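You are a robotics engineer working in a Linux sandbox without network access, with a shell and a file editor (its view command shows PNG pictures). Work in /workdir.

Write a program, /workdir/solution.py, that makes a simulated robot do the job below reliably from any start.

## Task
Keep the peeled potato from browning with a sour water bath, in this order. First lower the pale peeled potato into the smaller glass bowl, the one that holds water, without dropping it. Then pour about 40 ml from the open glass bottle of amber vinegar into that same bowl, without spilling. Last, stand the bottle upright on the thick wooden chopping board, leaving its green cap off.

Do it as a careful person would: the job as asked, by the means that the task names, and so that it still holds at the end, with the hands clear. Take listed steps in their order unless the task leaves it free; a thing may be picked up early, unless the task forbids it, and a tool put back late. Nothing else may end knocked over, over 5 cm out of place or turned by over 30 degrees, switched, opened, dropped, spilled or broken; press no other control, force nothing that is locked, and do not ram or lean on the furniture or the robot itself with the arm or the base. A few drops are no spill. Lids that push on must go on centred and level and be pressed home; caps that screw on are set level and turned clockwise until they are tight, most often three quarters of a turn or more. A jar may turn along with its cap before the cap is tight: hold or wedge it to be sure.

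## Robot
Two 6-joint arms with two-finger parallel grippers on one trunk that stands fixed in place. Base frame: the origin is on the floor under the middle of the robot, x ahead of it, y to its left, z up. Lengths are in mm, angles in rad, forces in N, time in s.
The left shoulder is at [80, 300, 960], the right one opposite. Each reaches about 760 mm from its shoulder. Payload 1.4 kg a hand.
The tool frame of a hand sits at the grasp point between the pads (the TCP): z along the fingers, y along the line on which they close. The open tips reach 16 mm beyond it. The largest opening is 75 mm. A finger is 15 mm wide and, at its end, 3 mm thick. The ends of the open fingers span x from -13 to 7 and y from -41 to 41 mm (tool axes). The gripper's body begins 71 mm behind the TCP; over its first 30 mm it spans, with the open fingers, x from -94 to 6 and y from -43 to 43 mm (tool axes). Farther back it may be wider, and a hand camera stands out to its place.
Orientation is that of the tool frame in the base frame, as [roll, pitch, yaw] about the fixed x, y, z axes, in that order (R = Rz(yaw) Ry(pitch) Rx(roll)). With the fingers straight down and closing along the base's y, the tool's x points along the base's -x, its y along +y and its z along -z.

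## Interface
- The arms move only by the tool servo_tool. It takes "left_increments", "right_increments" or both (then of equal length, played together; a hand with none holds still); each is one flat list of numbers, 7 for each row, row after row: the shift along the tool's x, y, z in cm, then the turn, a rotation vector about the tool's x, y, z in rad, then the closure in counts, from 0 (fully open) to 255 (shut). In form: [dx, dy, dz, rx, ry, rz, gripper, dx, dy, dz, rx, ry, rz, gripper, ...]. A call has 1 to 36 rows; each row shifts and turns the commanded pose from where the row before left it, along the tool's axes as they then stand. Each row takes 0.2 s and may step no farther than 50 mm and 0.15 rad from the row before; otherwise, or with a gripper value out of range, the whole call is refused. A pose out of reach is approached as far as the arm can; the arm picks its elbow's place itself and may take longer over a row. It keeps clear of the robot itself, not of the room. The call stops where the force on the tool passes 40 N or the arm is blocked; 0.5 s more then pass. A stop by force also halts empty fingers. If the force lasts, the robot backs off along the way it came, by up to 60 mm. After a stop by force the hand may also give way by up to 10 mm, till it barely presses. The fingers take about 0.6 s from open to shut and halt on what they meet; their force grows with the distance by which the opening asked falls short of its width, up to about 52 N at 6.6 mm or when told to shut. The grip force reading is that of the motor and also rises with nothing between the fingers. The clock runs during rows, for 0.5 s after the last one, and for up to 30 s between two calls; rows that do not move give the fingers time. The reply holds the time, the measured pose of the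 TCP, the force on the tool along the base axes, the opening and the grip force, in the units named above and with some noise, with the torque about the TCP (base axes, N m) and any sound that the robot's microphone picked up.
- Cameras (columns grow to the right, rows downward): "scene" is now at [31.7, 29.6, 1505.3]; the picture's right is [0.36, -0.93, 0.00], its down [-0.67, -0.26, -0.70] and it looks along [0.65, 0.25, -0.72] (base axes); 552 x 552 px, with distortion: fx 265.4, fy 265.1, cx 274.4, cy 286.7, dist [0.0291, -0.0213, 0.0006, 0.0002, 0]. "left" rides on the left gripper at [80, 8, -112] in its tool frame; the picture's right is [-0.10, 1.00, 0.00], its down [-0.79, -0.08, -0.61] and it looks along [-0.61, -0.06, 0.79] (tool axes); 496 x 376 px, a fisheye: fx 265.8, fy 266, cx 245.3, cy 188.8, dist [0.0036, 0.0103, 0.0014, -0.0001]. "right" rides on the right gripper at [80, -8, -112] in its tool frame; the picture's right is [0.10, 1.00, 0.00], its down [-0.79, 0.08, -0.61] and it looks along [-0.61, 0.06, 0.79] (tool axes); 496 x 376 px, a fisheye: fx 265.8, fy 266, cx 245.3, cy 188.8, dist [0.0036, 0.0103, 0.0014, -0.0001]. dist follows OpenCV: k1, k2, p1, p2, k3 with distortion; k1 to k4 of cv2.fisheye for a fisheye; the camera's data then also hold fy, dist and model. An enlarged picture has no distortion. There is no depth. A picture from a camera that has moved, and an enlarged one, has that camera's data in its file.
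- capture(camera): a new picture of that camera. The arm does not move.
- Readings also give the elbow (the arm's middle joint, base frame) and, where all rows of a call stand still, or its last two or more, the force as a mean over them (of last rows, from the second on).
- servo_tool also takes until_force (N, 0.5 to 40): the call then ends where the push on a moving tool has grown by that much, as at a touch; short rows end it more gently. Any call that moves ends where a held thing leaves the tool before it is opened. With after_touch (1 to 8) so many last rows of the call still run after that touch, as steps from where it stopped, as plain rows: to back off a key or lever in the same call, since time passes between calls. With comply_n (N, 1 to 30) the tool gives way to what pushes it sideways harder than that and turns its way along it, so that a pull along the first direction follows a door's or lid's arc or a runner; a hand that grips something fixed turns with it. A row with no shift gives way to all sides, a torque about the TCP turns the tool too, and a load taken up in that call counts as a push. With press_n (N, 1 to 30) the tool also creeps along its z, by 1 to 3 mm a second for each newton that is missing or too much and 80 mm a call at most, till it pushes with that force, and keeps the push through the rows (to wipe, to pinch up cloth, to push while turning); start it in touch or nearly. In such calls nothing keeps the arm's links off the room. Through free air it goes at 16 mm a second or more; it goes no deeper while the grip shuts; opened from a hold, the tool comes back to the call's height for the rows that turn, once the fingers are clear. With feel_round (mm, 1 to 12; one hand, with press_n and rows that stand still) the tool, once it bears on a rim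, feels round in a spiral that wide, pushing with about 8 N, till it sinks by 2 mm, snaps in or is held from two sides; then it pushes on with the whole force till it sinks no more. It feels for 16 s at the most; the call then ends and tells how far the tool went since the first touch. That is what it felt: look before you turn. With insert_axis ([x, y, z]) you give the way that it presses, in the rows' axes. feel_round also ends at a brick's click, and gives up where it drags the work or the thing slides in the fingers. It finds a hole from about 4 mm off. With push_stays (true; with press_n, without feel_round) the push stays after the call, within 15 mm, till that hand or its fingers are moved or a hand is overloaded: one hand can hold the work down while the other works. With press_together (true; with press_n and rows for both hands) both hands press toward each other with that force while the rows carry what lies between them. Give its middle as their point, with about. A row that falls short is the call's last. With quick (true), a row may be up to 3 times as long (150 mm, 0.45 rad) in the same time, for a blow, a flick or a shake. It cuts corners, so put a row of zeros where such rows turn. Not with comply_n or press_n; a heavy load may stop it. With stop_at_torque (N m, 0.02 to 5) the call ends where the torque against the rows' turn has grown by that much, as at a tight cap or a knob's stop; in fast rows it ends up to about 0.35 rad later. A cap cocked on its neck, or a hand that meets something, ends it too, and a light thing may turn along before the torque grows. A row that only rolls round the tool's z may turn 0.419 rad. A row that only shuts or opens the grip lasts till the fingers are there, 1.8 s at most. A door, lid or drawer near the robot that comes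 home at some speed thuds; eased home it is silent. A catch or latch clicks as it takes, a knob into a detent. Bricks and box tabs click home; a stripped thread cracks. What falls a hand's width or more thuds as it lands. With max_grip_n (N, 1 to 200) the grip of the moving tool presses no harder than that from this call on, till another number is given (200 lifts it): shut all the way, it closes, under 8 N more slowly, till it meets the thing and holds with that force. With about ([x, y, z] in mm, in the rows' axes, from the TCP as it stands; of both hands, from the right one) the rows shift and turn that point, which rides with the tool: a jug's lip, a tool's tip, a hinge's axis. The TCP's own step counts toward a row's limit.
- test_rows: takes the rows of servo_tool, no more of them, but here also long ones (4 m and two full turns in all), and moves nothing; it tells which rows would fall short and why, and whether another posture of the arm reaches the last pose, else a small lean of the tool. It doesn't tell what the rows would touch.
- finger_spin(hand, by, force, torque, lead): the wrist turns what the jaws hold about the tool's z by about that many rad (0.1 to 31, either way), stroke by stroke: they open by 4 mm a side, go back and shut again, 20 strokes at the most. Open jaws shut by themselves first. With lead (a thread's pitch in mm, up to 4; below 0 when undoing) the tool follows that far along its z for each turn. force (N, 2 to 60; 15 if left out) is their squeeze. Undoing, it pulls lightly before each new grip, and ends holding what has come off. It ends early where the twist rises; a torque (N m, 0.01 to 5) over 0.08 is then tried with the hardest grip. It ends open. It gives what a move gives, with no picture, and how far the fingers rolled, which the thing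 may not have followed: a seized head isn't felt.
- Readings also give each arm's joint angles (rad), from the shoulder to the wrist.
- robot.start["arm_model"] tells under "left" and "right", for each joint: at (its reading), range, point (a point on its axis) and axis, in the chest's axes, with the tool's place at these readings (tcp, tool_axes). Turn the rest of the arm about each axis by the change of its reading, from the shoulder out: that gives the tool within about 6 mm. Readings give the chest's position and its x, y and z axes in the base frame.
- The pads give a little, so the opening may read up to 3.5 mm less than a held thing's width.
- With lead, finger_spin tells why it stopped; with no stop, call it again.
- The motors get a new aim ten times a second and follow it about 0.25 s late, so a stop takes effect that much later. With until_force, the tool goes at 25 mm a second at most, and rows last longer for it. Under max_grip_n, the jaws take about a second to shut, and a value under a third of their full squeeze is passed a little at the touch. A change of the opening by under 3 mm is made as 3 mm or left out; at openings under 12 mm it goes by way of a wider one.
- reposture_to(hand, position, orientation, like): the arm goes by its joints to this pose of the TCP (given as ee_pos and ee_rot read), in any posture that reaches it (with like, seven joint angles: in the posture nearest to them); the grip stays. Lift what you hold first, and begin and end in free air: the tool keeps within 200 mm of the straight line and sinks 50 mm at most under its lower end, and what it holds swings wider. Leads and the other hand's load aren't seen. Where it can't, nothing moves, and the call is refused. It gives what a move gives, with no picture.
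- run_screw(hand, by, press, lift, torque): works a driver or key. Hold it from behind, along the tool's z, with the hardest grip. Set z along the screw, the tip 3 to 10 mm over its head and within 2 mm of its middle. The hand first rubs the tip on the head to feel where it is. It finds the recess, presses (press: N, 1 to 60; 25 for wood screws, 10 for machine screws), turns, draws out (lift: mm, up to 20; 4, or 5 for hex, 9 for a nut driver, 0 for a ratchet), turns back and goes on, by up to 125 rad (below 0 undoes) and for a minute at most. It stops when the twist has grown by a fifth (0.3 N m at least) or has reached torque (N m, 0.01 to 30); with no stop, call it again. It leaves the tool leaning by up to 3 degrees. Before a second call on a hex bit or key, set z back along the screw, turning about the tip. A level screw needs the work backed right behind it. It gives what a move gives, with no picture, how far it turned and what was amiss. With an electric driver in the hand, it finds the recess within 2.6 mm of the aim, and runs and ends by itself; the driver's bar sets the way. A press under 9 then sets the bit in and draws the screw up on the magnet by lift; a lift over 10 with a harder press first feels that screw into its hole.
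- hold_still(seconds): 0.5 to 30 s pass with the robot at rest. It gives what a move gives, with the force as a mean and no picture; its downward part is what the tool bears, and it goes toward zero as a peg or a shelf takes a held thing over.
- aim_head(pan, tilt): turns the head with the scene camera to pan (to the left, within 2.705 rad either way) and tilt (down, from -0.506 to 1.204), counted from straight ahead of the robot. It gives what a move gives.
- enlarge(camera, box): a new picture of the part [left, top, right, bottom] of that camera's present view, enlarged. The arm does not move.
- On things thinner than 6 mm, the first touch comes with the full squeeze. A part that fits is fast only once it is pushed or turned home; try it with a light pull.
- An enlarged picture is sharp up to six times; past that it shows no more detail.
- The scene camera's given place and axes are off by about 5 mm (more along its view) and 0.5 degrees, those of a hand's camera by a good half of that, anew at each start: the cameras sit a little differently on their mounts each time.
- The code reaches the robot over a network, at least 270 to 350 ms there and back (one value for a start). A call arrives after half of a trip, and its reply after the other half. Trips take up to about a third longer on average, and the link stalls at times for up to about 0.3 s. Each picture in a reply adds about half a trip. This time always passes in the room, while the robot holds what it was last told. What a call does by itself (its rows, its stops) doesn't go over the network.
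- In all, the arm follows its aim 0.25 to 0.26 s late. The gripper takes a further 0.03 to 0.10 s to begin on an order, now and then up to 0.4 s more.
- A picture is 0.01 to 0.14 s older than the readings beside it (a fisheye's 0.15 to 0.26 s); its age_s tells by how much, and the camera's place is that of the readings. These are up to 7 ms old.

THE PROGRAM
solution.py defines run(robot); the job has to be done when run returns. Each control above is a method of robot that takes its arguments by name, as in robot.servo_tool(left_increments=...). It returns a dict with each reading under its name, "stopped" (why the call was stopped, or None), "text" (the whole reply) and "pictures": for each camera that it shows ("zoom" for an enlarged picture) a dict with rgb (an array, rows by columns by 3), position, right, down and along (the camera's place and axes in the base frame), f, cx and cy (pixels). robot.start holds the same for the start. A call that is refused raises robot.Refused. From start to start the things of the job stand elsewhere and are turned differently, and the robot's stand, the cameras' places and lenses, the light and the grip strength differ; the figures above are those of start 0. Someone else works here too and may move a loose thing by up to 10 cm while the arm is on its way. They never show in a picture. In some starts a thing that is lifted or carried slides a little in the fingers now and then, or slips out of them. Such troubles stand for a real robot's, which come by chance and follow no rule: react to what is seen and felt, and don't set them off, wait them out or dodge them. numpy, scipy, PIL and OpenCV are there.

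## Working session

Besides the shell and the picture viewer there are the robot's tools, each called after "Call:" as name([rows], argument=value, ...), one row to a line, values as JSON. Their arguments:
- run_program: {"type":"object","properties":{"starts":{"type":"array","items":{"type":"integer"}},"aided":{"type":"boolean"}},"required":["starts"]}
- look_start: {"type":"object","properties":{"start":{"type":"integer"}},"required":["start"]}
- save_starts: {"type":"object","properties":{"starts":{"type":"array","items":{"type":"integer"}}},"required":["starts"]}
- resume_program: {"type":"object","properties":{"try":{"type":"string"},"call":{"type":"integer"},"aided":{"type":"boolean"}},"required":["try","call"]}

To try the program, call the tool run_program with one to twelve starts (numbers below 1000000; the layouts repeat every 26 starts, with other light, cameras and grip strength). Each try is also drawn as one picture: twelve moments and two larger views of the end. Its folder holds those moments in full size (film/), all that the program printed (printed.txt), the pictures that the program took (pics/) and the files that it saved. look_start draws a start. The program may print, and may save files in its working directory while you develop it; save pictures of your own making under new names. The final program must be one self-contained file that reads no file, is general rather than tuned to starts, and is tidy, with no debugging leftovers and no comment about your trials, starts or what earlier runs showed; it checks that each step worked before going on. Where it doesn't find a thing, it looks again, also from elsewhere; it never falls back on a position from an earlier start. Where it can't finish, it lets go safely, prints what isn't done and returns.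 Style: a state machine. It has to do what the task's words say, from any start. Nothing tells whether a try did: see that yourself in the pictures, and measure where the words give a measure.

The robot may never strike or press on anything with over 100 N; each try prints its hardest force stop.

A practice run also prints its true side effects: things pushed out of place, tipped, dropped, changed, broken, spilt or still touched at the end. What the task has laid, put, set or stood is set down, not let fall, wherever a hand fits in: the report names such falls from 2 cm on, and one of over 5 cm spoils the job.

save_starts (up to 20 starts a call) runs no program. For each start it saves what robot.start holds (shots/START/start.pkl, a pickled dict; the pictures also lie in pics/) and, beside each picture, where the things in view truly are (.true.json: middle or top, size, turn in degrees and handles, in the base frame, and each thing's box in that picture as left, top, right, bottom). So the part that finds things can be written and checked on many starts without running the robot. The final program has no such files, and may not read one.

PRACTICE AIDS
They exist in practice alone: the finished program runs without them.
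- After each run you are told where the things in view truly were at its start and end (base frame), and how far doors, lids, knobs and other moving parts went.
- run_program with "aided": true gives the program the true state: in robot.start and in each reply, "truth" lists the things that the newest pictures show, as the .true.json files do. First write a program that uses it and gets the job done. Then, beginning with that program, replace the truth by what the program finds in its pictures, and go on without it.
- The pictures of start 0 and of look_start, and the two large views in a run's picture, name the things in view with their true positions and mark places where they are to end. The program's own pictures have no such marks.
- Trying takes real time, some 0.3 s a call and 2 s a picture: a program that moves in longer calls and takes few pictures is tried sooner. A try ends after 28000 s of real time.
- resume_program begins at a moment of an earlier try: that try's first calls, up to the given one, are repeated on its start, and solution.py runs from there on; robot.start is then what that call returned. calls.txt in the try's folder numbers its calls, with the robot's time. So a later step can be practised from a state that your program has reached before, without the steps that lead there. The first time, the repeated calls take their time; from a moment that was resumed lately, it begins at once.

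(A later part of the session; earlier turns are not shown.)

```bash
cd /workdir && grep '^X' runs/028_start7/log.txt | cut -c1-260; echo; grep -E 'STATE|SETBACK|move|blocked' runs/026_start9/log.txt | cut -c1-150 | head -70
```

```text
X lift long OK  [ 632.  -98. 1057.] d 78 a 0.224 c-q [-0.001 -0.056 -0.029 -0.139  0.004 -0.   ] q-t [ 0.001  0.016 -0.001  0.012 -0.003  0.004] t 98.6
X hi long OK  [ 599. -110. 1118.] d 73 a 0.218 c-q [-0.003 -0.048 -0.039 -0.13   0.006 -0.001] q-t [ 0.002  0.01   0.009  0.003 -0.003  0.004] t 102.0
X down ref OK  [ 630.  -98. 1062.] d 72 a 0.228 c-q [-0.002 -0.041 -0.024 -0.163  0.005 -0.001] q-t [ 0.002  0.006 -0.001  0.017 -0.003  0.005] t 104.5
X reposture same OK  [ 630.  -98. 1062.] d 72 a 0.228 c-q [-0.001 -0.04  -0.024 -0.163  0.004 -0.   ] q-t [ 0.001  0.005 -0.001  0.016 -0.002  0.004] t 105.5
X hi long OK  [ 599. -110. 1118.] d 73 a 0.221 c-q [-0.    -0.049 -0.035 -0.137 -0.    -0.001] q-t [-0.001  0.011  0.005  0.01   0.003  0.004] t 109.0
X down ref OK  [ 630.  -98. 1063.] d 72 a 0.223 c-q [ 0.    -0.035 -0.033 -0.155  0.001 -0.   ] q-t [-0.     0.     0.008  0.008  0.001  0.004] t 111.4
X lean 70 OK  [ 599. -111. 1130.] d 73 a 0.224 c-q [ 0.001 -0.047 -0.031 -0.146 -0.005  0.003] q-t [-0.003  0.009  0.001  0.015  0.009  0.002] t 115.0
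X lean 74 OK  [ 600. -110. 1141.] d 79 a 0.235 c-q [ 0.002 -0.049 -0.038 -0.148 -0.005  0.002] q-t [-0.004  0.012  0.007  0.011  0.01   0.002] t 117.7
X lean 78 OK  [ 600. -110. 1154.] d 82 a 0.242 c-q [-0.    -0.048 -0.041 -0.152 -0.002  0.002] q-t [-0.002  0.01   0.01   0.011  0.006  0.003] t 120.3
X lean 82 BLOCKED [ 589. -114. 1100.] d 152 a 0.463 c-q [-0.001 -0.086 -0.074 -0.302 -0.003  0.005] q-t [-0.002  0.048  0.042  0.157  0.007 -0.   ] t 123.5
X   reposture None['stops so far: 1'] OK  [ 604. -109. 1146.] d 107 a 0.292 c-q [ 0.001 -0.074 -0.056 -0.162 -0.001 -0.001] q-t [-0.001  0.037  0.023  0.016  0.002  0.001] t 124.6
X lean 86 BLOCKED [ 591. -113. 1116.] d 151 a 0.461 c-q [ 0.    -0.079 -0.074 -0.308 -0.     0.003] q-t [-0.     0.042  0.041  0.16   0.001 -0.002] t 127.7
X   reposture None['stops so far: 2'] OK  [ 604. -108. 1159.] d 109 a 0.299 c-q [-0.002 -0.071 -0.06  -0.168  0.     0.002] q-t [ 0.002  0.034  0.027  0.019 -0.    -0.002] t 128.8
X lean 90 BLOCKED [ 594. -112. 1124.] d 159 a 0.479 c-q [-0.001 -0.083 -0.076 -0.32   0.002  0.003] q-t [ 0.001  0.045  0.043  0.168 -0.002 -0.001] t 131.9
X   reposture None['stops so far: 3'] OK  [ 605. -108. 1172.] d 112 a 0.306 c-q [ 0.    -0.073 -0.055 -0.178  0.001  0.001] q-t [-0.     0.035  0.022  0.026 -0.001 -0.001] t 133.0
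X lean 94 BLOCKED [ 598. -111. 1133.] d 165 a 0.491 c-q [ 0.    -0.088 -0.077 -0.326  0.001  0.005] q-t [-0.     0.05   0.044  0.173 -0.001 -0.003] t 136.2
X   reposture None['stops so far: 4'] OK  [ 605. -108. 1186.] d 113 a 0.305 c-q [-0.001 -0.069 -0.062 -0.174  0.002  0.002] q-t [ 0.001  0.031  0.029  0.021 -0.002 -0.002] t 137.3
X lean 98 BLOCKED [ 603. -109. 1150.] d 163 a 0.485 c-q [-0.001 -0.088 -0.07  -0.327  0.001  0.005] q-t [ 0.001  0.05   0.036  0.173 -0.002 -0.004] t 140.4
X   reposture None['stops so far: 5'] OK  [ 606. -108. 1200.] d 114 a 0.310 c-q [-0.001 -0.066 -0.064 -0.18   0.001  0.002] q-t [ 0.001  0.028  0.03   0.025 -0.002 -0.002] t 141.5
X lean 102 BLOCKED [ 608. -107. 1148.] d 180 a 0.521 c-q [-0.001 -0.103 -0.079 -0.34   0.002  0.006] q-t [ 0.001  0.065  0.045  0.185 -0.003 -0.005] t 144.7
X   reposture None['stops so far: 6'] OK  [ 607. -109. 1217.] d 112 a 0.307 c-q [ 0.001 -0.066 -0.057 -0.185  0.003  0.003] q-t [-0.001  0.028  0.023  0.03  -0.004 -0.003] t 145.8

STATE clear_view
  move l 8 [ 266.8  479.8 1062.3] err [ 1.8 -0.2  2.3] [ 0.1 -0.5  0.1] w 74.9 t 2.4 lead 2 0.01 sync [ -6.5  14.3  17.5 121.4  -7.  -12. ]
  move r 13 [ 265.1 -480.5 1058.3] err [ 0.1 -0.5 -1.7] [0.1 0.2 0.1] w 74.9 t 5.9 lead 3 0.01 sync [   4.9  -13.6   -9.7 -104.4    5.9    3.9]
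STATE survey
STATE choose_step
STATE pick_potato
  move l 13 [ 410.6  223.3 1111.6] err [ 0.1  0.1 -1.5] [0.2 0.3 0.2] w 74.9 t 17.0 lead 4 0.02 sync [ 0.2  4.   8.2 39.7  7.6  1.6]
  move l 9 [ 505.2   48.4 1039.4] err [-2.9  1.2 -4.4] [0.6 0.9 0.1] w 74.9 t 20.9 lead 4 0.01 sync [  -7.2  -26.   -36.6 -204.9  -25.5  -21.6]
  move l 2 [ 508.7   46.6 1043.3] err [ 0.7 -0.5 -0.6] [ 0.  -0.   0.1] w 74.9 t 22.2 lead 3 0.00 sync [ 0.8  0.1 -3.6 13.3 -5.2 -0. ]
  move l 5 [ 525.5   42.8 1017.9] err [ 3.3 -1.4  5.6] [-0.5 -1.3  0.2] w 74.9 t 25.1 lead 5 0.01 sync [  -3.5  -29.2  -28.9 -208.9   -9.5  -17.3]
  move l 2 [ 523.5   43.  1013.2] err [ 1.3 -1.2  0.9] [-0.3 -0.3 -0.1] w 74.9 t 26.3 lead 4 0.01 sync [  -0.6  -19.7  -20.1 -158.5   -7.4   -7.6]
  move l 6 [545.8  41.5 983.3] err [-1.   1.9 -0.3] [-0.1  0.5 -0. ] w 74.9 t 29.5 lead 5 0.01 sync [  -4.4  -20.9  -20.8 -159.9  -15.   -16.6]
  move l 7 [548.5  39.9 984.3] err [1.8 0.3 0.7] [-0.3  0.   0. ] w 52.5 t 32.8 lead 4 0.01 sync [ 7.1  7.1 10.7 59.4 17.7 -0.6]
  move l 8 [550.5  38.2 985.2] err [ 3.7 -1.4  1.6] [-0.7 -0.6  0. ] w 52.5 t 35.2 lead 7 0.02 sync [ 1.3  0.1  9.3 19.8  2.3 -3.8]
  move l 11 [ 546.4   42.9 1087.7] err [-0.6  1.3 -1.8] [-0.2  0.4 -0.3] w 52.5 t 38.3 lead 15 0.04 sync [   0.9  -28.2   -5.7 -198.5   -2.   -11.4]
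STATE lower_potato
  move l 10 [ 583.8  210.2 1099.2] err [-0.6  1.   3.9] [-0.1 -0.3 -0.4] w 52.5 t 41.5 lead 6 0.03 sync [  -2.7  -17.6   -7.3 -107.8  -13.5   -4.5]
  move l 2 [ 585.1  209.4 1094.5] err [ 0.7  0.2 -0.8] [-0.2  0.3  0. ] w 52.5 t 42.8 lead 7 0.04 sync [ -4.7 -13.5 -28.9 -89.7 -13.9 -11. ]
  move l 10 [ 587.   209.5 1010.3] err [2.6 0.3 1. ] [-0.3 -1.   0.4] w 52.8 t 47.0 lead 3 0.00 sync [  -0.6  -29.9  -21.7 -194.8    1.1  -17.7]
  move l 7 [589.5 208.1 990.2] err [ 5.1 -1.1  3.9] [-0.4 -1.5  0.6] w 52.8 t 49.7 lead 4 0.01 sync [ 16.1  34.5  35.  302.9  49.5  39.3]
  move l 12 [587.2 208.8 987.6] err [ 2.8 -0.4  1.3] [-0.3 -1.2  0.4] w 52.8 t 53.0 lead 18 0.07 sync [  0.5  -5.    6.6 -15.1  14.2   0.9]
  move l 4 [584.1 210.2 988.3] err [-0.3  1.   0.8] [-0.1 -0.4  0.5] w 52.8 t 54.8 lead 1 0.01 sync [ -3.8  -7.   -1.9 -73.1  -4.   -8.7]
  move l 5 [584.3 210.  988.8] err [-0.1  0.8  1.3] [-0.  -0.5  0.5] w 71.8 t 56.8 lead 2 0.01 sync [  -5.5  -16.4  -14.6 -110.8   -0.7  -11.6]
  move l 10 [ 584.4  209.9 1094.6] err [ 0.   0.7 -0.7] [-0.4 -0.1  0.4] w 71.8 t 60.3 lead 4 0.02 sync [  -2.4  -26.5  -11.  -174.7  -12.4  -20.2]
  move l 18 [ 264.2  479.1 1058.3] err [-0.8 -0.9 -1.7] [-0.2  0.2  0.2] w 74.5 t 65.0 lead 2 0.01 sync [  3.4  -8.2  -8.9 -39.7  31.7   7.9]
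STATE survey
STATE choose_step
STATE relay_bottle
  move r 20 [ 346.    -4.8 1159.7] err [-1.2  0.2 -0.3] [ 0.   0.1 -0.1] w 74.9 t 76.7 lead 3 0.01 sync [  -6.   -32.5  -21.1 -237.2  -21.8  -10.5]
  move r 12 [ 600.2 -104.  1045.8] err [-0.5 -0.1  1.6] [ 0.1 -0.1 -0. ] w 74.9 t 81.0 lead 9 0.02 sync [-0.9 -0.8  6.6 48.7 -6.9 -1.4]
  move r 8 [ 683.   -75.6 1011.9] err [-0.3  0.   2.5] [ 0.  -0.3 -0.2] w 74.9 t 84.6 lead 7 0.01 sync [  9.6 -10.7  -5.  -60.5   5.9   5. ]
  move r 9 [ 738.6  -54.4 1012.7] err [-0.2 -1.7  3.3] [ 0.  -0.3 -0.3] w 74.9 t 88.1 lead 8 0.01 sync [   5.3  -18.3  -14.8 -182.1    5.1    2.9]
  move r 2 [ 738.1  -53.6 1011.6] err [-0.6 -0.9  2.1] [-0.  -0.1 -0.2] w 74.9 t 89.4 lead 9 0.01 sync [ -1.  -19.1   4.2 -94.9  -9.2   0.9]
  move r 7 [ 738.2  -53.4 1011.8] err [-0.5 -0.7  2.4] [-0.  -0.2  0. ] w 63.0 t 92.3 lead 9 0.01 sync [ -1.9 -10.8  18.9 -10.9   1.2  -1.2]
  move r 8 [ 740.5  -52.9 1016.2] err [ 1.8 -0.2  6.7] [ 0.4 -1.5  0.1] w 63.0 t 95.3 lead 76 0.20 sync [ -6.   -1.2   9.3 -53.3  -4.4 -10.7]
  move r 8 [ 706.2  -66.  1050.9] err [  0.2  -1.3 -18.6] [-0.8  1.7 -0.1] w 63.0 t 98.3 lead 98 0.25 sync [   3.7  -18.6  -19.1 -201.3   12.4    3.6]
time_s: 100.4 | right joints allow a turn about the tool's z of: [1.92, -1.92] | head pan, tilt: [0.099, 0.75] | stops so far: 1 | stopped in row 4 (r
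SETBACK the right arm was stopped
STATE recover
time_s: 105.8 | right joints allow a turn about the tool's z of: [1.92, -2.094] | head pan, tilt: [0.099, 0.75] | stops so far: 2 | stopped in row 12 
SETBACK the right arm was stopped
STATE recover
time_s: 111.2 | right joints allow a turn about the tool's z of: [1.92, -1.92] | head pan, tilt: [0.099, 0.75] | stops so far: 3 | stopped in row 12 (
SETBACK the right arm was stopped
STATE recover
  move r 8 [ 708.6  -66.  1066.6] err [ 2.7 -1.3 -2.8] [ 0.3 -1.3 -0.4] w 62.6 t 115.6 lead 84 0.20 sync [  -8.6  -10.8    9.6 -167.2  -14.   -13.5]
STATE clear_hands
  move r 16 [ 425.1 -129.3 1052.6] err [ 2.5  0.6 -9.2] [ 0.5 -1.8 -0.2] w 62.6 t 120.6 lead 67 0.17 sync [  -2.5    3.    39.8 -145.5   -6.6  -10.7]
  move r 2 [ 421.5 -130.5 1044.4] err [ -1.1  -0.5 -17.5] [-0.6  0.5 -0.2] w 62.6 t 121.9 lead 81 0.19 sync [   6.7    7.1   58.6 -185.6    2.3   -6.3
  move r 6 [ 426.3 -128.7 1027.2] err [ 3.7  1.3 -9.6] [ 0.6 -1.8 -0.3] w 62.6 t 124.0 lead 68 0.17 sync [  1.6  38.8  57.1 -31.8   0.6  -5.4]
  move r 2 [ 422.4 -129.7 1019.9] err [ -0.2   0.2 -16.9] [-0.4  0.1 -0.1] w 62.6 t 125.3 lead 81 0.19 sync [   7.7   17.2   45.4 -202.2    1.6  -13.2
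SETBACK the right arm fell short
STATE recover
  move r 5 [ 419.5 -130.3 1048.5] err [ -3.1  -0.3 -13.4] [-1.6  3.1  0.5] w 62.6 t 129.1 lead 72 0.26 sync [  0.8  19.1  -2.7 101.1   7.9  -3.8]
STATE clear_hands
  move r 1 [ 419.4 -130.2 1048.4] err [ -3.2  -0.2 -13.5] [-1.6  3.1  0.5] w 62.6 t 130.7 lead 72 0.26 sync [  0.5  17.1  -3.  103.5   8.7  -5.8]
  move r 2 [ 420.  -130.4 1049.4] err [ -2.6  -0.5 -12.5] [-1.3  2.7  0.1] w 62.6 t 132.3 lead 80 0.29 sync [ -0.5  16.4 -10.2  94.6  -8.8   3.6]
  move r 6 [ 418.7 -131.7 1021. ] err [ -3.9  -1.7 -15.9] [-1.6  3.2  0.1] w 62.6 t 134.4 lead 75 0.27 sync [ -2.9  14.2   7.4 139.3 -13.1  -3.4]
  move r 2 [ 420.6 -130.7 1025. ] err [ -2.   -0.8 -11.8] [-0.9  2.2  0.3] w 62.6 t 136.0 lead 80 0.28 sync [-3.7  9.   1.3 83.  -0.2 -1.7]
  move r 2 [ 420.5 -131.2 1025.8] err [ -2.1  -1.3 -11. ] [-1.  2.  0.] w 62.6 t 137.7 lead 87 0.30 sync [ 0.4 17.3  0.8 83.  15.8  5.7]
  move r 8 [ 422.2 -129.3 1012.3] err [-0.4  0.6  3.5] [0.3 0.2 0.5] w 62.6 t 140.1 lead 55 0.21 sync [ -2.4   4.9   6.7 146.6  18.2   3.5]
  move r 12 [ 420.9 -129.6 1009.1] err [-1.7  0.3  0.2] [0.2 0.4 0.6] w 62.6 t 143.4 lead 24 0.07 sync [ -4.  -13.4  -1.1  29.1   7.8  -5.3]
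  move r 4 [ 421.4 -129.6 1010.3] err [-1.2  0.3  1.2] [0.3 0.3 0.6] w 62.6 t 145.1 lead 6 0.01 sync [-5.  -5.9  6.1 65.4 10.9 -4.8]
  move r 5 [ 419.3 -130.8 1004.7] err [-3.3 -0.9 -4.3] [-0.4  1.6  0.6] w 74.5 t 147.2 lead 3 0.02 sync [ -6.1 -10.5   1.5  88.1   5.6  -7.4]
  move r 11 [ 322.  -170.2 1051.2] err [-2.9 -1.8 -5.7] [-1.3  2.4  0.4] w 74.5 t 150.8 lead 10 0.06 sync [-10.1   6.7 -29.3   4.3  30.2   1.7]
  move r 16 [ 265.4 -483.6 1062.1] err [ 0.4 -3.6  2.1] [-1.5  2.8  0.6] w 74.5 t 155.0 lead 4 0.06 sync [ 24.   19.7 -45.5 -68.  -74.1  -6.2]
STATE survey
STATE choose_step
STATE pick_bottle
  move l 12 [ 406.4  229.6 1125.1] err [ 1.4  0.4 -2.6] [ 0.7 -0.6  0.3] w 74.5 t 164.7 lead 3 0.03 sync [  -5.3  -29.2   11.9 -145.4   13.7   -7.6]
```

```bash
cd /workdir && for s in 3 12 19 7 36; do echo == $s; grep -E 'STATE|SETBACK|move|blocked|borne|grip|^plan' runs/026_start$s/log.txt | sed 's/sync.*//' | cut -c1-130 | grep -B7 -m1 SETBACK; done
```

```text
== 3
  move r 8 [ 615.7  -94.1 1010.3] err [-0.3  1.9  1.3] [ 0.2 -0.3  0.4] w 74.9 t 81.8 lead 5 0.01 
  move r 9 [ 671.5  -73.4 1011.9] err [-1.6  0.8  2.9] [ 0.1 -0.2  0.2] w 74.9 t 85.3 lead 7 0.01 
  move r 2 [ 672.7  -74.  1010.1] err [-0.4  0.3  1.1] [ 0.1 -0.1  0.2] w 74.9 t 86.6 lead 7 0.01 
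  move r 7 [ 673.2  -74.5 1010. ] err [ 0.1 -0.2  1. ] [ 0.   0.1 -0. ] w 64.6 t 89.5 lead 7 0.01 
grip 64.6 49.9
  move r 8 [ 674.6  -73.7 1014. ] err [1.5 0.6 5. ] [ 0.6 -0.5  0. ] w 64.6 t 92.3 lead 66 0.19 
time_s: 95.7 | right joints allow a turn about the tool's z of: [1.92, -2.094] | head pan, tilt: [0.098, 0.75] | stops so far: 1 |
SETBACK the right arm was stopped
== 12
plan [-0.78, -0.03, -1.02, -0.14, 0.71, 0.21] 2.928
STATE relay_potato
plan [415.33, 28.63, 1160.0, 0.74, 0.84, -0.43] -4.4
  move r 22 [ 416.9   27.3 1161.6] err [ 1.6 -1.3  1.6] [-0.1 -0.  -0.1] w 75.0 t 19.0 lead 5 0.01 
plan [-0.63, -0.03, -1.03, -0.15, 0.25, 0.2] 2.891
  move r 8 [ 539.8   47.5 1032.3] err [-1.9 -1.   3.1] [-0.2  0.  -0.3] w 75.0 t 22.7 lead 10 0.01 
  move r 5 [ 547.2   65.8 1005.4] err [-0.1 -0.8  2.4] [ 0.2 -0.3  0.1] w 75.0 t 25.3 lead 7 0.01 
SETBACK the potato is not where it was
== 19
  move l 2 [ 556.8  -91.5 1006. ] err [-0.5  1.3 -2.4] [ 0.6  0.4 -0.1] w 75.0 t 97.6 lead 4 0.01 
  move l 9 [ 614.2 -110.8 1007. ] err [-0.8  0.4 -1.3] [0.1 0.3 0.2] w 75.0 t 101.1 lead 6 0.02 
  move l 7 [ 615.1 -111.2 1007.5] err [ 0.   0.  -0.9] [ 0.1  0.4 -0.1] w 63.6 t 104.1 lead 6 0.02 
grip 63.6 54.0
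  move l 8 [ 616.3 -111.3 1012. ] err [ 1.2 -0.2  3.7] [-0.3 -0.3 -0.1] w 63.6 t 107.0 lead 71 0.19 
  move l 8 [ 582.6  -97.3 1053.4] err [ -0.1   0.8 -14.9] [ 1.2  1.5 -0.4] w 63.6 t 109.8 lead 86 0.23 
time_s: 113.7 | left joints allow a turn about the tool's z of: [2.094, -1.92] | head pan, tilt: [0.099, 0.752] | stops so far: 1 
SETBACK the left arm was stopped
== 7
plan [0.0, 1.17, 89.96] 0.0
  move r 8 [ 596.2 -113.7 1006.6] err [-0.8 -0.5 -2.4] [0.1 0.5 0.1] w 74.9 t 85.6 lead 3 0.01 
  move r 8 [ 653.1  -92.7 1009.6] err [ 0.3 -1.   0.6] [ 0.3 -0.2  0. ] w 74.9 t 88.8 lead 5 0.01 
  move r 7 [ 653.3  -92.4 1009.9] err [ 0.5 -0.7  0.9] [ 0.1  0.1 -0.1] w 63.3 t 91.8 lead 5 0.01 
grip 63.3 58.9
  move r 8 [ 654.5  -91.5 1012.8] err [1.6 0.2 3.8] [ 0.4 -0.6 -0.1] w 63.3 t 94.6 lead 66 0.19 
time_s: 98.0 | right joints allow a turn about the tool's z of: [2.094, -1.92] | head pan, tilt: [0.099, 0.752] | stops so far: 1 
SETBACK the right arm was stopped
== 36
  move r 2 [ 657.  -122.9 1011.4] err [ 1.3 -0.2  2.8] [ 0.1 -0.5 -0. ] w 74.9 t 149.0 lead 9 0.02 
  move r 2 [ 655.5 -122.8 1008.8] err [-0.2 -0.2  0.2] [-0.1  0.2 -0. ] w 74.9 t 150.3 lead 8 0.02 
  move r 8 [ 709.2 -104.5 1005.6] err [-2.3 -1.4 -3. ] [-0.1  0.5  0.2] w 74.9 t 153.8 lead 7 0.02 
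  move r 2 [ 711.2 -103.7 1007.4] err [-0.4 -0.6 -1.2] [-0.1  0.5  0.2] w 74.9 t 155.0 lead 7 0.02 
  move r 7 [ 711.  -102.8 1007.5] err [-0.6  0.3 -1. ] [-0.2  0.7  0.1] w 63.4 t 158.1 lead 7 0.01 
grip 63.4 59.1
time_s: 161.5 | right joints allow a turn about the tool's z of: [2.094, -1.92] | head pan, tilt: [0.099, 0.752] | stops so far: 1
SETBACK the right arm was stopped
```

```bash
cd /workdir && grep -h 'stopped in row' runs/026_start*/log.txt | sed 's/.*stops so far/stops/' | cut -c1-260 | sort | uniq -c | sort -rn | head -40; grep -n 'servo_tool' runs/026_start9/calls.txt | sed -n 24,32p | cut -c1-200
```

```text
      3 stops: 1 | stopped in row 10 (right hand): the arm was blocked; the commanded pose is now the measured one stopped in row 10 (right hand): the arm was blocked; the commanded pose is now the measured one
      2 stops: 9 | stopped in row 6 (left hand): the arm was blocked; the commanded pose is now the measured one stopped in row 6 (left hand): the arm was blocked; the commanded pose is now the measured one
      2 stops: 8 | stopped in row 6 (left hand): the arm was blocked; the commanded pose is now the measured one stopped in row 6 (left hand): the arm was blocked; the commanded pose is now the measured one
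      2 stops: 7 | stopped in row 6 (left hand): the arm was blocked; the commanded pose is now the measured one stopped in row 6 (left hand): the arm was blocked; the commanded pose is now the measured one
      2 stops: 4 | stopped in row 10 (left hand): the arm was blocked; the commanded pose is now the measured one stopped in row 10 (left hand): the arm was blocked; the commanded pose is now the measured one
      2 stops: 3 | stopped in row 8 (left hand): the arm was blocked; the commanded pose is now the measured one stopped in row 8 (left hand): the arm was blocked; the commanded pose is now the measured one
      2 stops: 2 | stopped in row 12 (right hand): the arm was blocked; the commanded pose is now the measured one stopped in row 12 (right hand): the arm was blocked; the commanded pose is now the measured one
      2 stops: 12 | stopped in row 6 (left hand): the arm was blocked; the commanded pose is now the measured one stopped in row 6 (left hand): the arm was blocked; the commanded pose is now the measured one
      2 stops: 11 | stopped in row 6 (left hand): the arm was blocked; the commanded pose is now the measured one stopped in row 6 (left hand): the arm was blocked; the commanded pose is now the measured one
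      2 stops: 1 | stopped in row 10 (left hand): the arm was blocked; the commanded pose is now the measured one stopped in row 10 (left hand): the arm was blocked; the commanded pose is now the measured one
      1 stops: 9 | stopped in row 2 (left hand): the arm was blocked; the commanded pose is now the measured one stopped in row 2 (left hand): the arm was blocked; the commanded pose is now the measured one
      1 stops: 9 | stopped in row 11 (left hand): the arm was blocked; the commanded pose is now the measured one stopped in row 11 (left hand): the arm was blocked; the commanded pose is now the measured one
      1 stops: 8 | stopped in row 8 (left hand): the arm was blocked; the commanded pose is now the measured one stopped in row 8 (left hand): the arm was blocked; the commanded pose is now the measured one
      1 stops: 8 | stopped in row 11 (left hand): the arm was blocked; the commanded pose is now the measured one stopped in row 11 (left hand): the arm was blocked; the commanded pose is now the measured one
      1 stops: 7 | stopped in row 8 (left hand): the arm was blocked; the commanded pose is now the measured one stopped in row 8 (left hand): the arm was blocked; the commanded pose is now the measured one
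      1 stops: 7 | stopped in row 11 (left hand): the arm was blocked; the commanded pose is now the measured one stopped in row 11 (left hand): the arm was blocked; the commanded pose is now the measured one
      1 stops: 6 | stopped in row 8 (left hand): the arm was blocked; the commanded pose is now the measured one stopped in row 8 (left hand): the arm was blocked; the commanded pose is now the measured one
      1 stops: 6 | stopped in row 6 (left hand): the arm was blocked; the commanded pose is now the measured one stopped in row 6 (left hand): the arm was blocked; the commanded pose is now the measured one
      1 stops: 6 | stopped in row 4 (left hand): the arm was blocked; the commanded pose is now the measured one stopped in row 4 (left hand): the arm was blocked; the commanded pose is now the measured one
      1 stops: 6 | stopped in row 11 (left hand): the arm was blocked; the commanded pose is now the measured one stopped in row 11 (left hand): the arm was blocked; the commanded pose is now the measured one
      1 stops: 5 | stopped in row 4 (left hand): the arm was blocked; the commanded pose is now the measured one stopped in row 4 (left hand): the arm was blocked; the commanded pose is now the measured one
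      1 stops: 5 | stopped in row 30 (left hand): the arm was blocked; the commanded pose is now the measured one stopped in row 30 (left hand): the arm was blocked; the commanded pose is now the measured one
      1 stops: 5 | stopped in row 2 (left hand): the arm was blocked; the commanded pose is now the measured one stopped in row 2 (left hand): the arm was blocked; the commanded pose is now the measured one
      1 stops: 5 | stopped in row 10 (left hand): the arm was blocked; the commanded pose is now the measured one stopped in row 10 (left hand): the arm was blocked; the commanded pose is now the measured one
      1 stops: 4 | stopped in row 9 (left hand): the arm was blocked; the commanded pose is now the measured one stopped in row 9 (left hand): the arm was blocked; the commanded pose is now the measured one
      1 stops: 4 | stopped in row 30 (left hand): the arm was blocked; the commanded pose is now the measured one stopped in row 30 (left hand): the arm was blocked; the commanded pose is now the measured one
      1 stops: 4 | stopped in row 13 (left hand): the arm was blocked; the commanded pose is now the measured one stopped in row 13 (left hand): the arm was blocked; the commanded pose is now the measured one
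      1 stops: 3 | stopped in row 6 (right hand): the arm was blocked; the commanded pose is now the measured one stopped in row 6 (right hand): the arm was blocked; the commanded pose is now the measured one
      1 stops: 3 | stopped in row 32 (left hand): the arm was blocked; the commanded pose is now the measured one stopped in row 32 (left hand): the arm was blocked; the commanded pose is now the measured one
      1 stops: 3 | stopped in row 12 (right hand): the arm was blocked; the commanded pose is now the measured one stopped in row 12 (right hand): the arm was blocked; the commanded pose is now the measured one
      1 stops: 2 | stopped in row 23 (left hand): the arm was blocked; the commanded pose is now the measured one stopped in row 23 (left hand): the arm was blocked; the commanded pose is now the measured one
      1 stops: 2 | stopped in row 15 (left hand): the arm was blocked; the commanded pose is now the measured one stopped in row 15 (left hand): the arm was blocked; the commanded pose is now the measured one
      1 stops: 2 | stopped in row 13 (left hand): the arm was blocked; the commanded pose is now the measured one stopped in row 13 (left hand): the arm was blocked; the commanded pose is now the measured one
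      1 stops: 15 | stopped in row 6 (left hand): the arm was blocked; the commanded pose is now the measured one stopped in row 6 (left hand): the arm was blocked; the commanded pose is now the measured one
      1 stops: 15 | stopped in row 3 (left hand): the arm was blocked; the commanded pose is now the measured one stopped in row 3 (left hand): the arm was blocked; the commanded pose is now the measured one
      1 stops: 14 | stopped in row 9 (left hand): the arm was blocked; the commanded pose is now the measured one stopped in row 9 (left hand): the arm was blocked; the commanded pose is now the measured one
      1 stops: 14 | stopped in row 8 (left hand): the arm was blocked; the commanded pose is now the measured one stopped in row 8 (left hand): the arm was blocked; the commanded pose is now the measured one
      1 stops: 14 | stopped in row 11 (left hand): the arm was blocked; the commanded pose is now the measured one stopped in row 11 (left hand): the arm was blocked; the commanded pose is now the measured one
      1 stops: 13 | stopped in row 9 (left hand): the arm was blocked; the commanded pose is now the measured one stopped in row 9 (left hand): the arm was blocked; the commanded pose is now the measured one
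      1 stops: 13 | stopped in row 6 (left hand): the arm was blocked; the commanded pose is now the measured one stopped in row 6 (left hand): the arm was blocked; the commanded pose is now the measured one
45:45 88.1 s servo_tool
46:46 89.4 s servo_tool
48:48 92.3 s servo_tool
49:49 95.3 s servo_tool
50:50 98.3 s servo_tool
51:51 100.4 s servo_tool
53:53 105.8 s servo_tool
55:55 111.2 s servo_tool
57:57 115.6 s servo_tool
```

```bash
cd /workdir && grep -E 'STATE|SETBACK|move|borne|grip|SIP|POURED' runs/026_start36/log.txt | sed 's/sync.*//' | cut -c1-140 | tail -75
```

```text
  move l 2 [ 322.5  -21.5 1045. ] err [-1.1 -1.2  1. ] [-0.2 -0.  -0.3] w 74.9 t 222.7 lead 4 0.01 
  move l 8 [ 368.9  -80.7 1008.9] err [-3.   0.4 -0.1] [0.2 0.5 0. ] w 74.9 t 226.5 lead 4 0.02 
  move l 2 [ 371.7  -82.4 1011.3] err [-0.2 -1.3  2.3] [-0.4 -0.2  0.1] w 74.9 t 227.7 lead 6 0.02 
  move l 8 [ 409.2 -128.6 1012.1] err [-0.7 -1.5  3.1] [-0.5 -0.5 -0.3] w 74.9 t 231.2 lead 9 0.02 
  move l 2 [ 409.8 -128.  1010.2] err [-0.2 -0.9  1.1] [-0.2 -0.4 -0.2] w 74.9 t 232.5 lead 9 0.02 
  move l 7 [ 409.9 -128.1 1010. ] err [-0.1 -0.9  1. ] [-0.  -0.4 -0.1] w 64.6 t 235.6 lead 9 0.02 
grip 64.6 58.7
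  move l 8 [ 411.  -128.3 1013.4] err [ 1.1 -1.1  4.4] [-0.3 -0.6  0.1] w 64.6 t 238.5 lead 55 0.18 
SETBACK the left arm was stopped
STATE recover
  move l 9 [ 390.9  -99.6 1069.9] err [3.2 0.5 0.9] [-0.3 -0.8  0.5] w 64.6 t 246.7 lead 60 0.18 
STATE approach_bowl
  move l 26 [ 576.9  364.8 1156.6] err [-4.5  3.9 -3.8] [-0.9 -0.4  0.9] w 64.6 t 253.7 lead 64 0.19 
  move l 9 [ 498.8  343.8 1087.3] err [-0.6  1.8 -3. ] [-1.  -0.9  0.7] w 64.6 t 257.2 lead 30 0.09 
  move r 29 [ 464.2  128.3 1138.7] err [-2.2  1.7  3.8] [ 0.8  1.  -0.1] w 74.9 t 264.9 lead 11 0.03 
STATE measure
POURED 0.0 tilt error 0.0
STATE sip
  move l 13 [ 578.3  372.2 1110.4] err [-2.8  1.9 -9. ] [-0.8  0.4  0.5] w 64.6 t 270.9 lead 66 0.19 
  move l 9 [ 579.   374.7 1115.1] err [-2.   2.6 -7.5] [-1.  -0.   0.6] w 64.6 t 273.6 lead 60 0.18 
  move l 2 [ 578.9  373.8 1115.3] err [-2.1  1.7 -7.3] [-0.7  0.   0.5] w 64.6 t 275.0 lead 65 0.18 
  move l 2 [ 579.3  373.2 1116.4] err [-1.6  1.  -6.2] [-0.1  0.3  0.2] w 64.6 t 276.2 lead 68 0.18 
  move l 2 [ 580.   371.7 1120.5] err [-0.9 -0.5 -2.2] [0.1 0.5 0. ] w 64.6 t 277.9 lead 69 0.18 
  move l 8 [ 582.4  371.7 1129.2] err [ 1.5 -0.8  5.3] [ 0.5 -0.  -0.1] w 64.6 t 280.9 lead 61 0.17 
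SIP want 9.0 tilt 81.497 reached 81.845 81.845 for 1.5 lip [  0.5  15.6 104.5]
  move l 7 [ 580.6  369.8 1125.7] err [-0.5 -0.5  6.3] [-0.  -0.8 -0.3] w 64.6 t 283.6 lead 63 0.17 
  move l 13 [ 496.1  340.6 1096.2] err [-3.2 -1.3  5.8] [-0.5 -1.5 -1.1] w 64.6 t 287.2 lead 30 0.09 
  move l 2 [ 498.   341.7 1093.9] err [-1.3 -0.2  3.5] [-0.3 -0.7 -0.3] w 64.6 t 288.4 lead 28 0.09 
STATE measure
POURED 22.646 tilt error 2.056
STATE sip
  move l 13 [ 585.2  369.1 1120.8] err [ 4.2 -1.2  1.5] [-0.1  0.3  0.2] w 64.6 t 294.0 lead 65 0.18 
  move l 9 [ 587.4  370.9 1127.4] err [ 6.4 -1.2  4.9] [-0.3 -0.4  0.3] w 64.6 t 296.7 lead 58 0.16 
  move l 2 [ 585.2  370.8 1119.5] err [ 4.3 -1.3 -3. ] [-0.   0.4  0.4] w 64.6 t 298.0 lead 63 0.17 
  move l 2 [ 584.6  371.5 1115.7] err [ 3.6 -0.6 -6.8] [-0.   1.   0.3] w 64.6 t 299.3 lead 69 0.19 
  move l 2 [ 581.9  371.7 1118.7] err [ 0.9 -0.4 -3.8] [0.2 0.5 0.1] w 64.6 t 300.9 lead 71 0.18 
  move l 7 [ 580.   372.7 1124.7] err [-1.   0.3  0.9] [0.3 0.4 0.1] w 64.6 t 303.7 lead 65 0.17 
  move l 6 [ 580.   372.7 1124.5] err [-1.   0.3  0.7] [0.3 0.4 0.1] w 64.6 t 306.3 lead 65 0.17 
SIP want 14.0 tilt 80.857 reached 80.954 80.954 for 4.1 lip [ -1.   15.7 102.3]
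  move l 7 [ 576.   370.9 1123.2] err [-5.   0.6  3.8] [-0.1 -0.4 -0.3] w 64.6 t 309.1 lead 65 0.18 
  move l 13 [ 492.8  339.9 1097.1] err [-6.5 -2.   6.7] [-0.5 -1.5 -0.8] w 64.6 t 312.6 lead 30 0.09 
  move l 2 [ 496.4  340.6 1093.5] err [-3.  -1.3  3.1] [-0.6 -0.9 -0.6] w 64.6 t 313.9 lead 29 0.09 
STATE measure
POURED 33.143 tilt error 1.667
STATE sip
  move l 13 [ 584.4  370.3 1123.9] err [ 3.4 -0.   4.6] [-0.1 -0.1  0.5] w 64.6 t 319.5 lead 62 0.17 
  move l 9 [ 586.3  372.  1127.7] err [ 5.3 -0.1  5.1] [-0.4 -0.3  0.4] w 64.6 t 322.2 lead 57 0.16 
  move l 2 [ 584.4  372.  1119.5] err [ 3.4 -0.1 -3.1] [0.3 0.3 0.3] w 64.6 t 323.6 lead 63 0.17 
  move l 2 [ 584.1  372.  1119.2] err [ 3.2 -0.1 -3.4] [0.3 0.4 0.3] w 64.6 t 324.9 lead 65 0.18 
  move l 2 [ 583.7  372.2 1118.3] err [ 2.7  0.1 -4.3] [0.1 0.5 0.3] w 64.6 t 326.3 lead 68 0.18 
  move l 2 [ 580.8  371.7 1119. ] err [-0.2 -0.4 -3.6] [ 0.1  0.7 -0.2] w 64.6 t 328.1 lead 71 0.18 
  move l 7 [ 579.7  372.8 1125.5] err [-1.2  0.3  1.7] [ 0.   0.6 -0.4] w 64.6 t 330.9 lead 65 0.18 
  move l 18 [ 579.6  372.7 1125.1] err [-1.3  0.2  1.3] [ 0.   0.6 -0.4] w 64.6 t 335.8 lead 65 0.18 
SIP want 6.357 tilt 81.064 reached 80.916 80.916 for 6.4 lip [ -2.6  15.  103.2]
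  move l 7 [ 575.8  371.3 1126.4] err [-5.3  1.   7. ] [-0.6 -0.8 -0.2] w 64.6 t 338.6 lead 62 0.17 
  move l 13 [ 490.5  341.1 1099.8] err [-8.9 -0.8  9.5] [-0.9 -1.5 -0.7] w 64.6 t 342.1 lead 28 0.09 
  move l 2 [ 496.2  341.5 1093.7] err [-3.1 -0.4  3.3] [-0.6 -0.7 -0.3] w 64.6 t 343.3 lead 29 0.09 
STATE measure
POURED 36.388 tilt error 1.395
STATE leave_bowl
  move r 29 [ 261.5 -477.  1057.3] err [-3.5  3.  -2.7] [ 0.9  1.2 -0.1] w 74.9 t 351.9 lead 4 0.01 
STATE put_bottle_down
  move l 9 [ 454.6  360.7 1100.5] err [-0.3 -0.2  3.2] [-0.4 -0.3  0.3] w 64.6 t 355.8 lead 59 0.17 
  move l 6 [ 456.5  361.4 1076.3] err [1.7 0.5 4. ] [-0.5 -0.5  0.5] w 64.6 t 358.3 lead 59 0.17 
  move l 2 [ 456.3  361.4 1075.8] err [1.5 0.5 3.5] [-0.5 -0.4  0.5] w 64.6 t 359.5 lead 57 0.17 
  move l 2 [ 455.6  361.6 1073.3] err [0.8 0.7 1. ] [-0.3 -0.   0.2] w 64.6 t 360.8 lead 57 0.17 
  move l 8 [ 458.1  361.5 1044.5] err [3.3 0.6 0.2] [-0.2 -0.3  0.3] w 64.6 t 363.3 lead 58 0.17 
  move l 12 [ 457.5  359.9 1041.6] err [ 2.7 -1.  -2.7] [-0.3  0.3  0. ] w 64.6 t 366.6 lead 16 0.09 
borne at -5.743
  move l 4 [ 457.7  360.1 1042.4] err [ 2.9 -0.8  0.8] [-0.3  0.1  0.1] w 64.6 t 368.5 lead 1 0.04 
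  move l 5 [ 457.5  360.8 1042.5] err [ 2.7 -0.1  0.9] [-0.4  0.1  0.2] w 74.9 t 371.3 lead 1 0.04 
  move l 11 [ 349.2  344.2 1093.7] err [-1.7 -1.1  1.4] [-0.1 -0.6  0. ] w 74.9 t 374.9 lead 9 0.03 
  move l 12 [ 263.9  474.8 1056.6] err [-1.1 -5.2 -3.4] [-1.5 -0.3 -1.6] w 74.9 t 378.5 lead 10 0.03 
STATE survey
STATE choose_step
```

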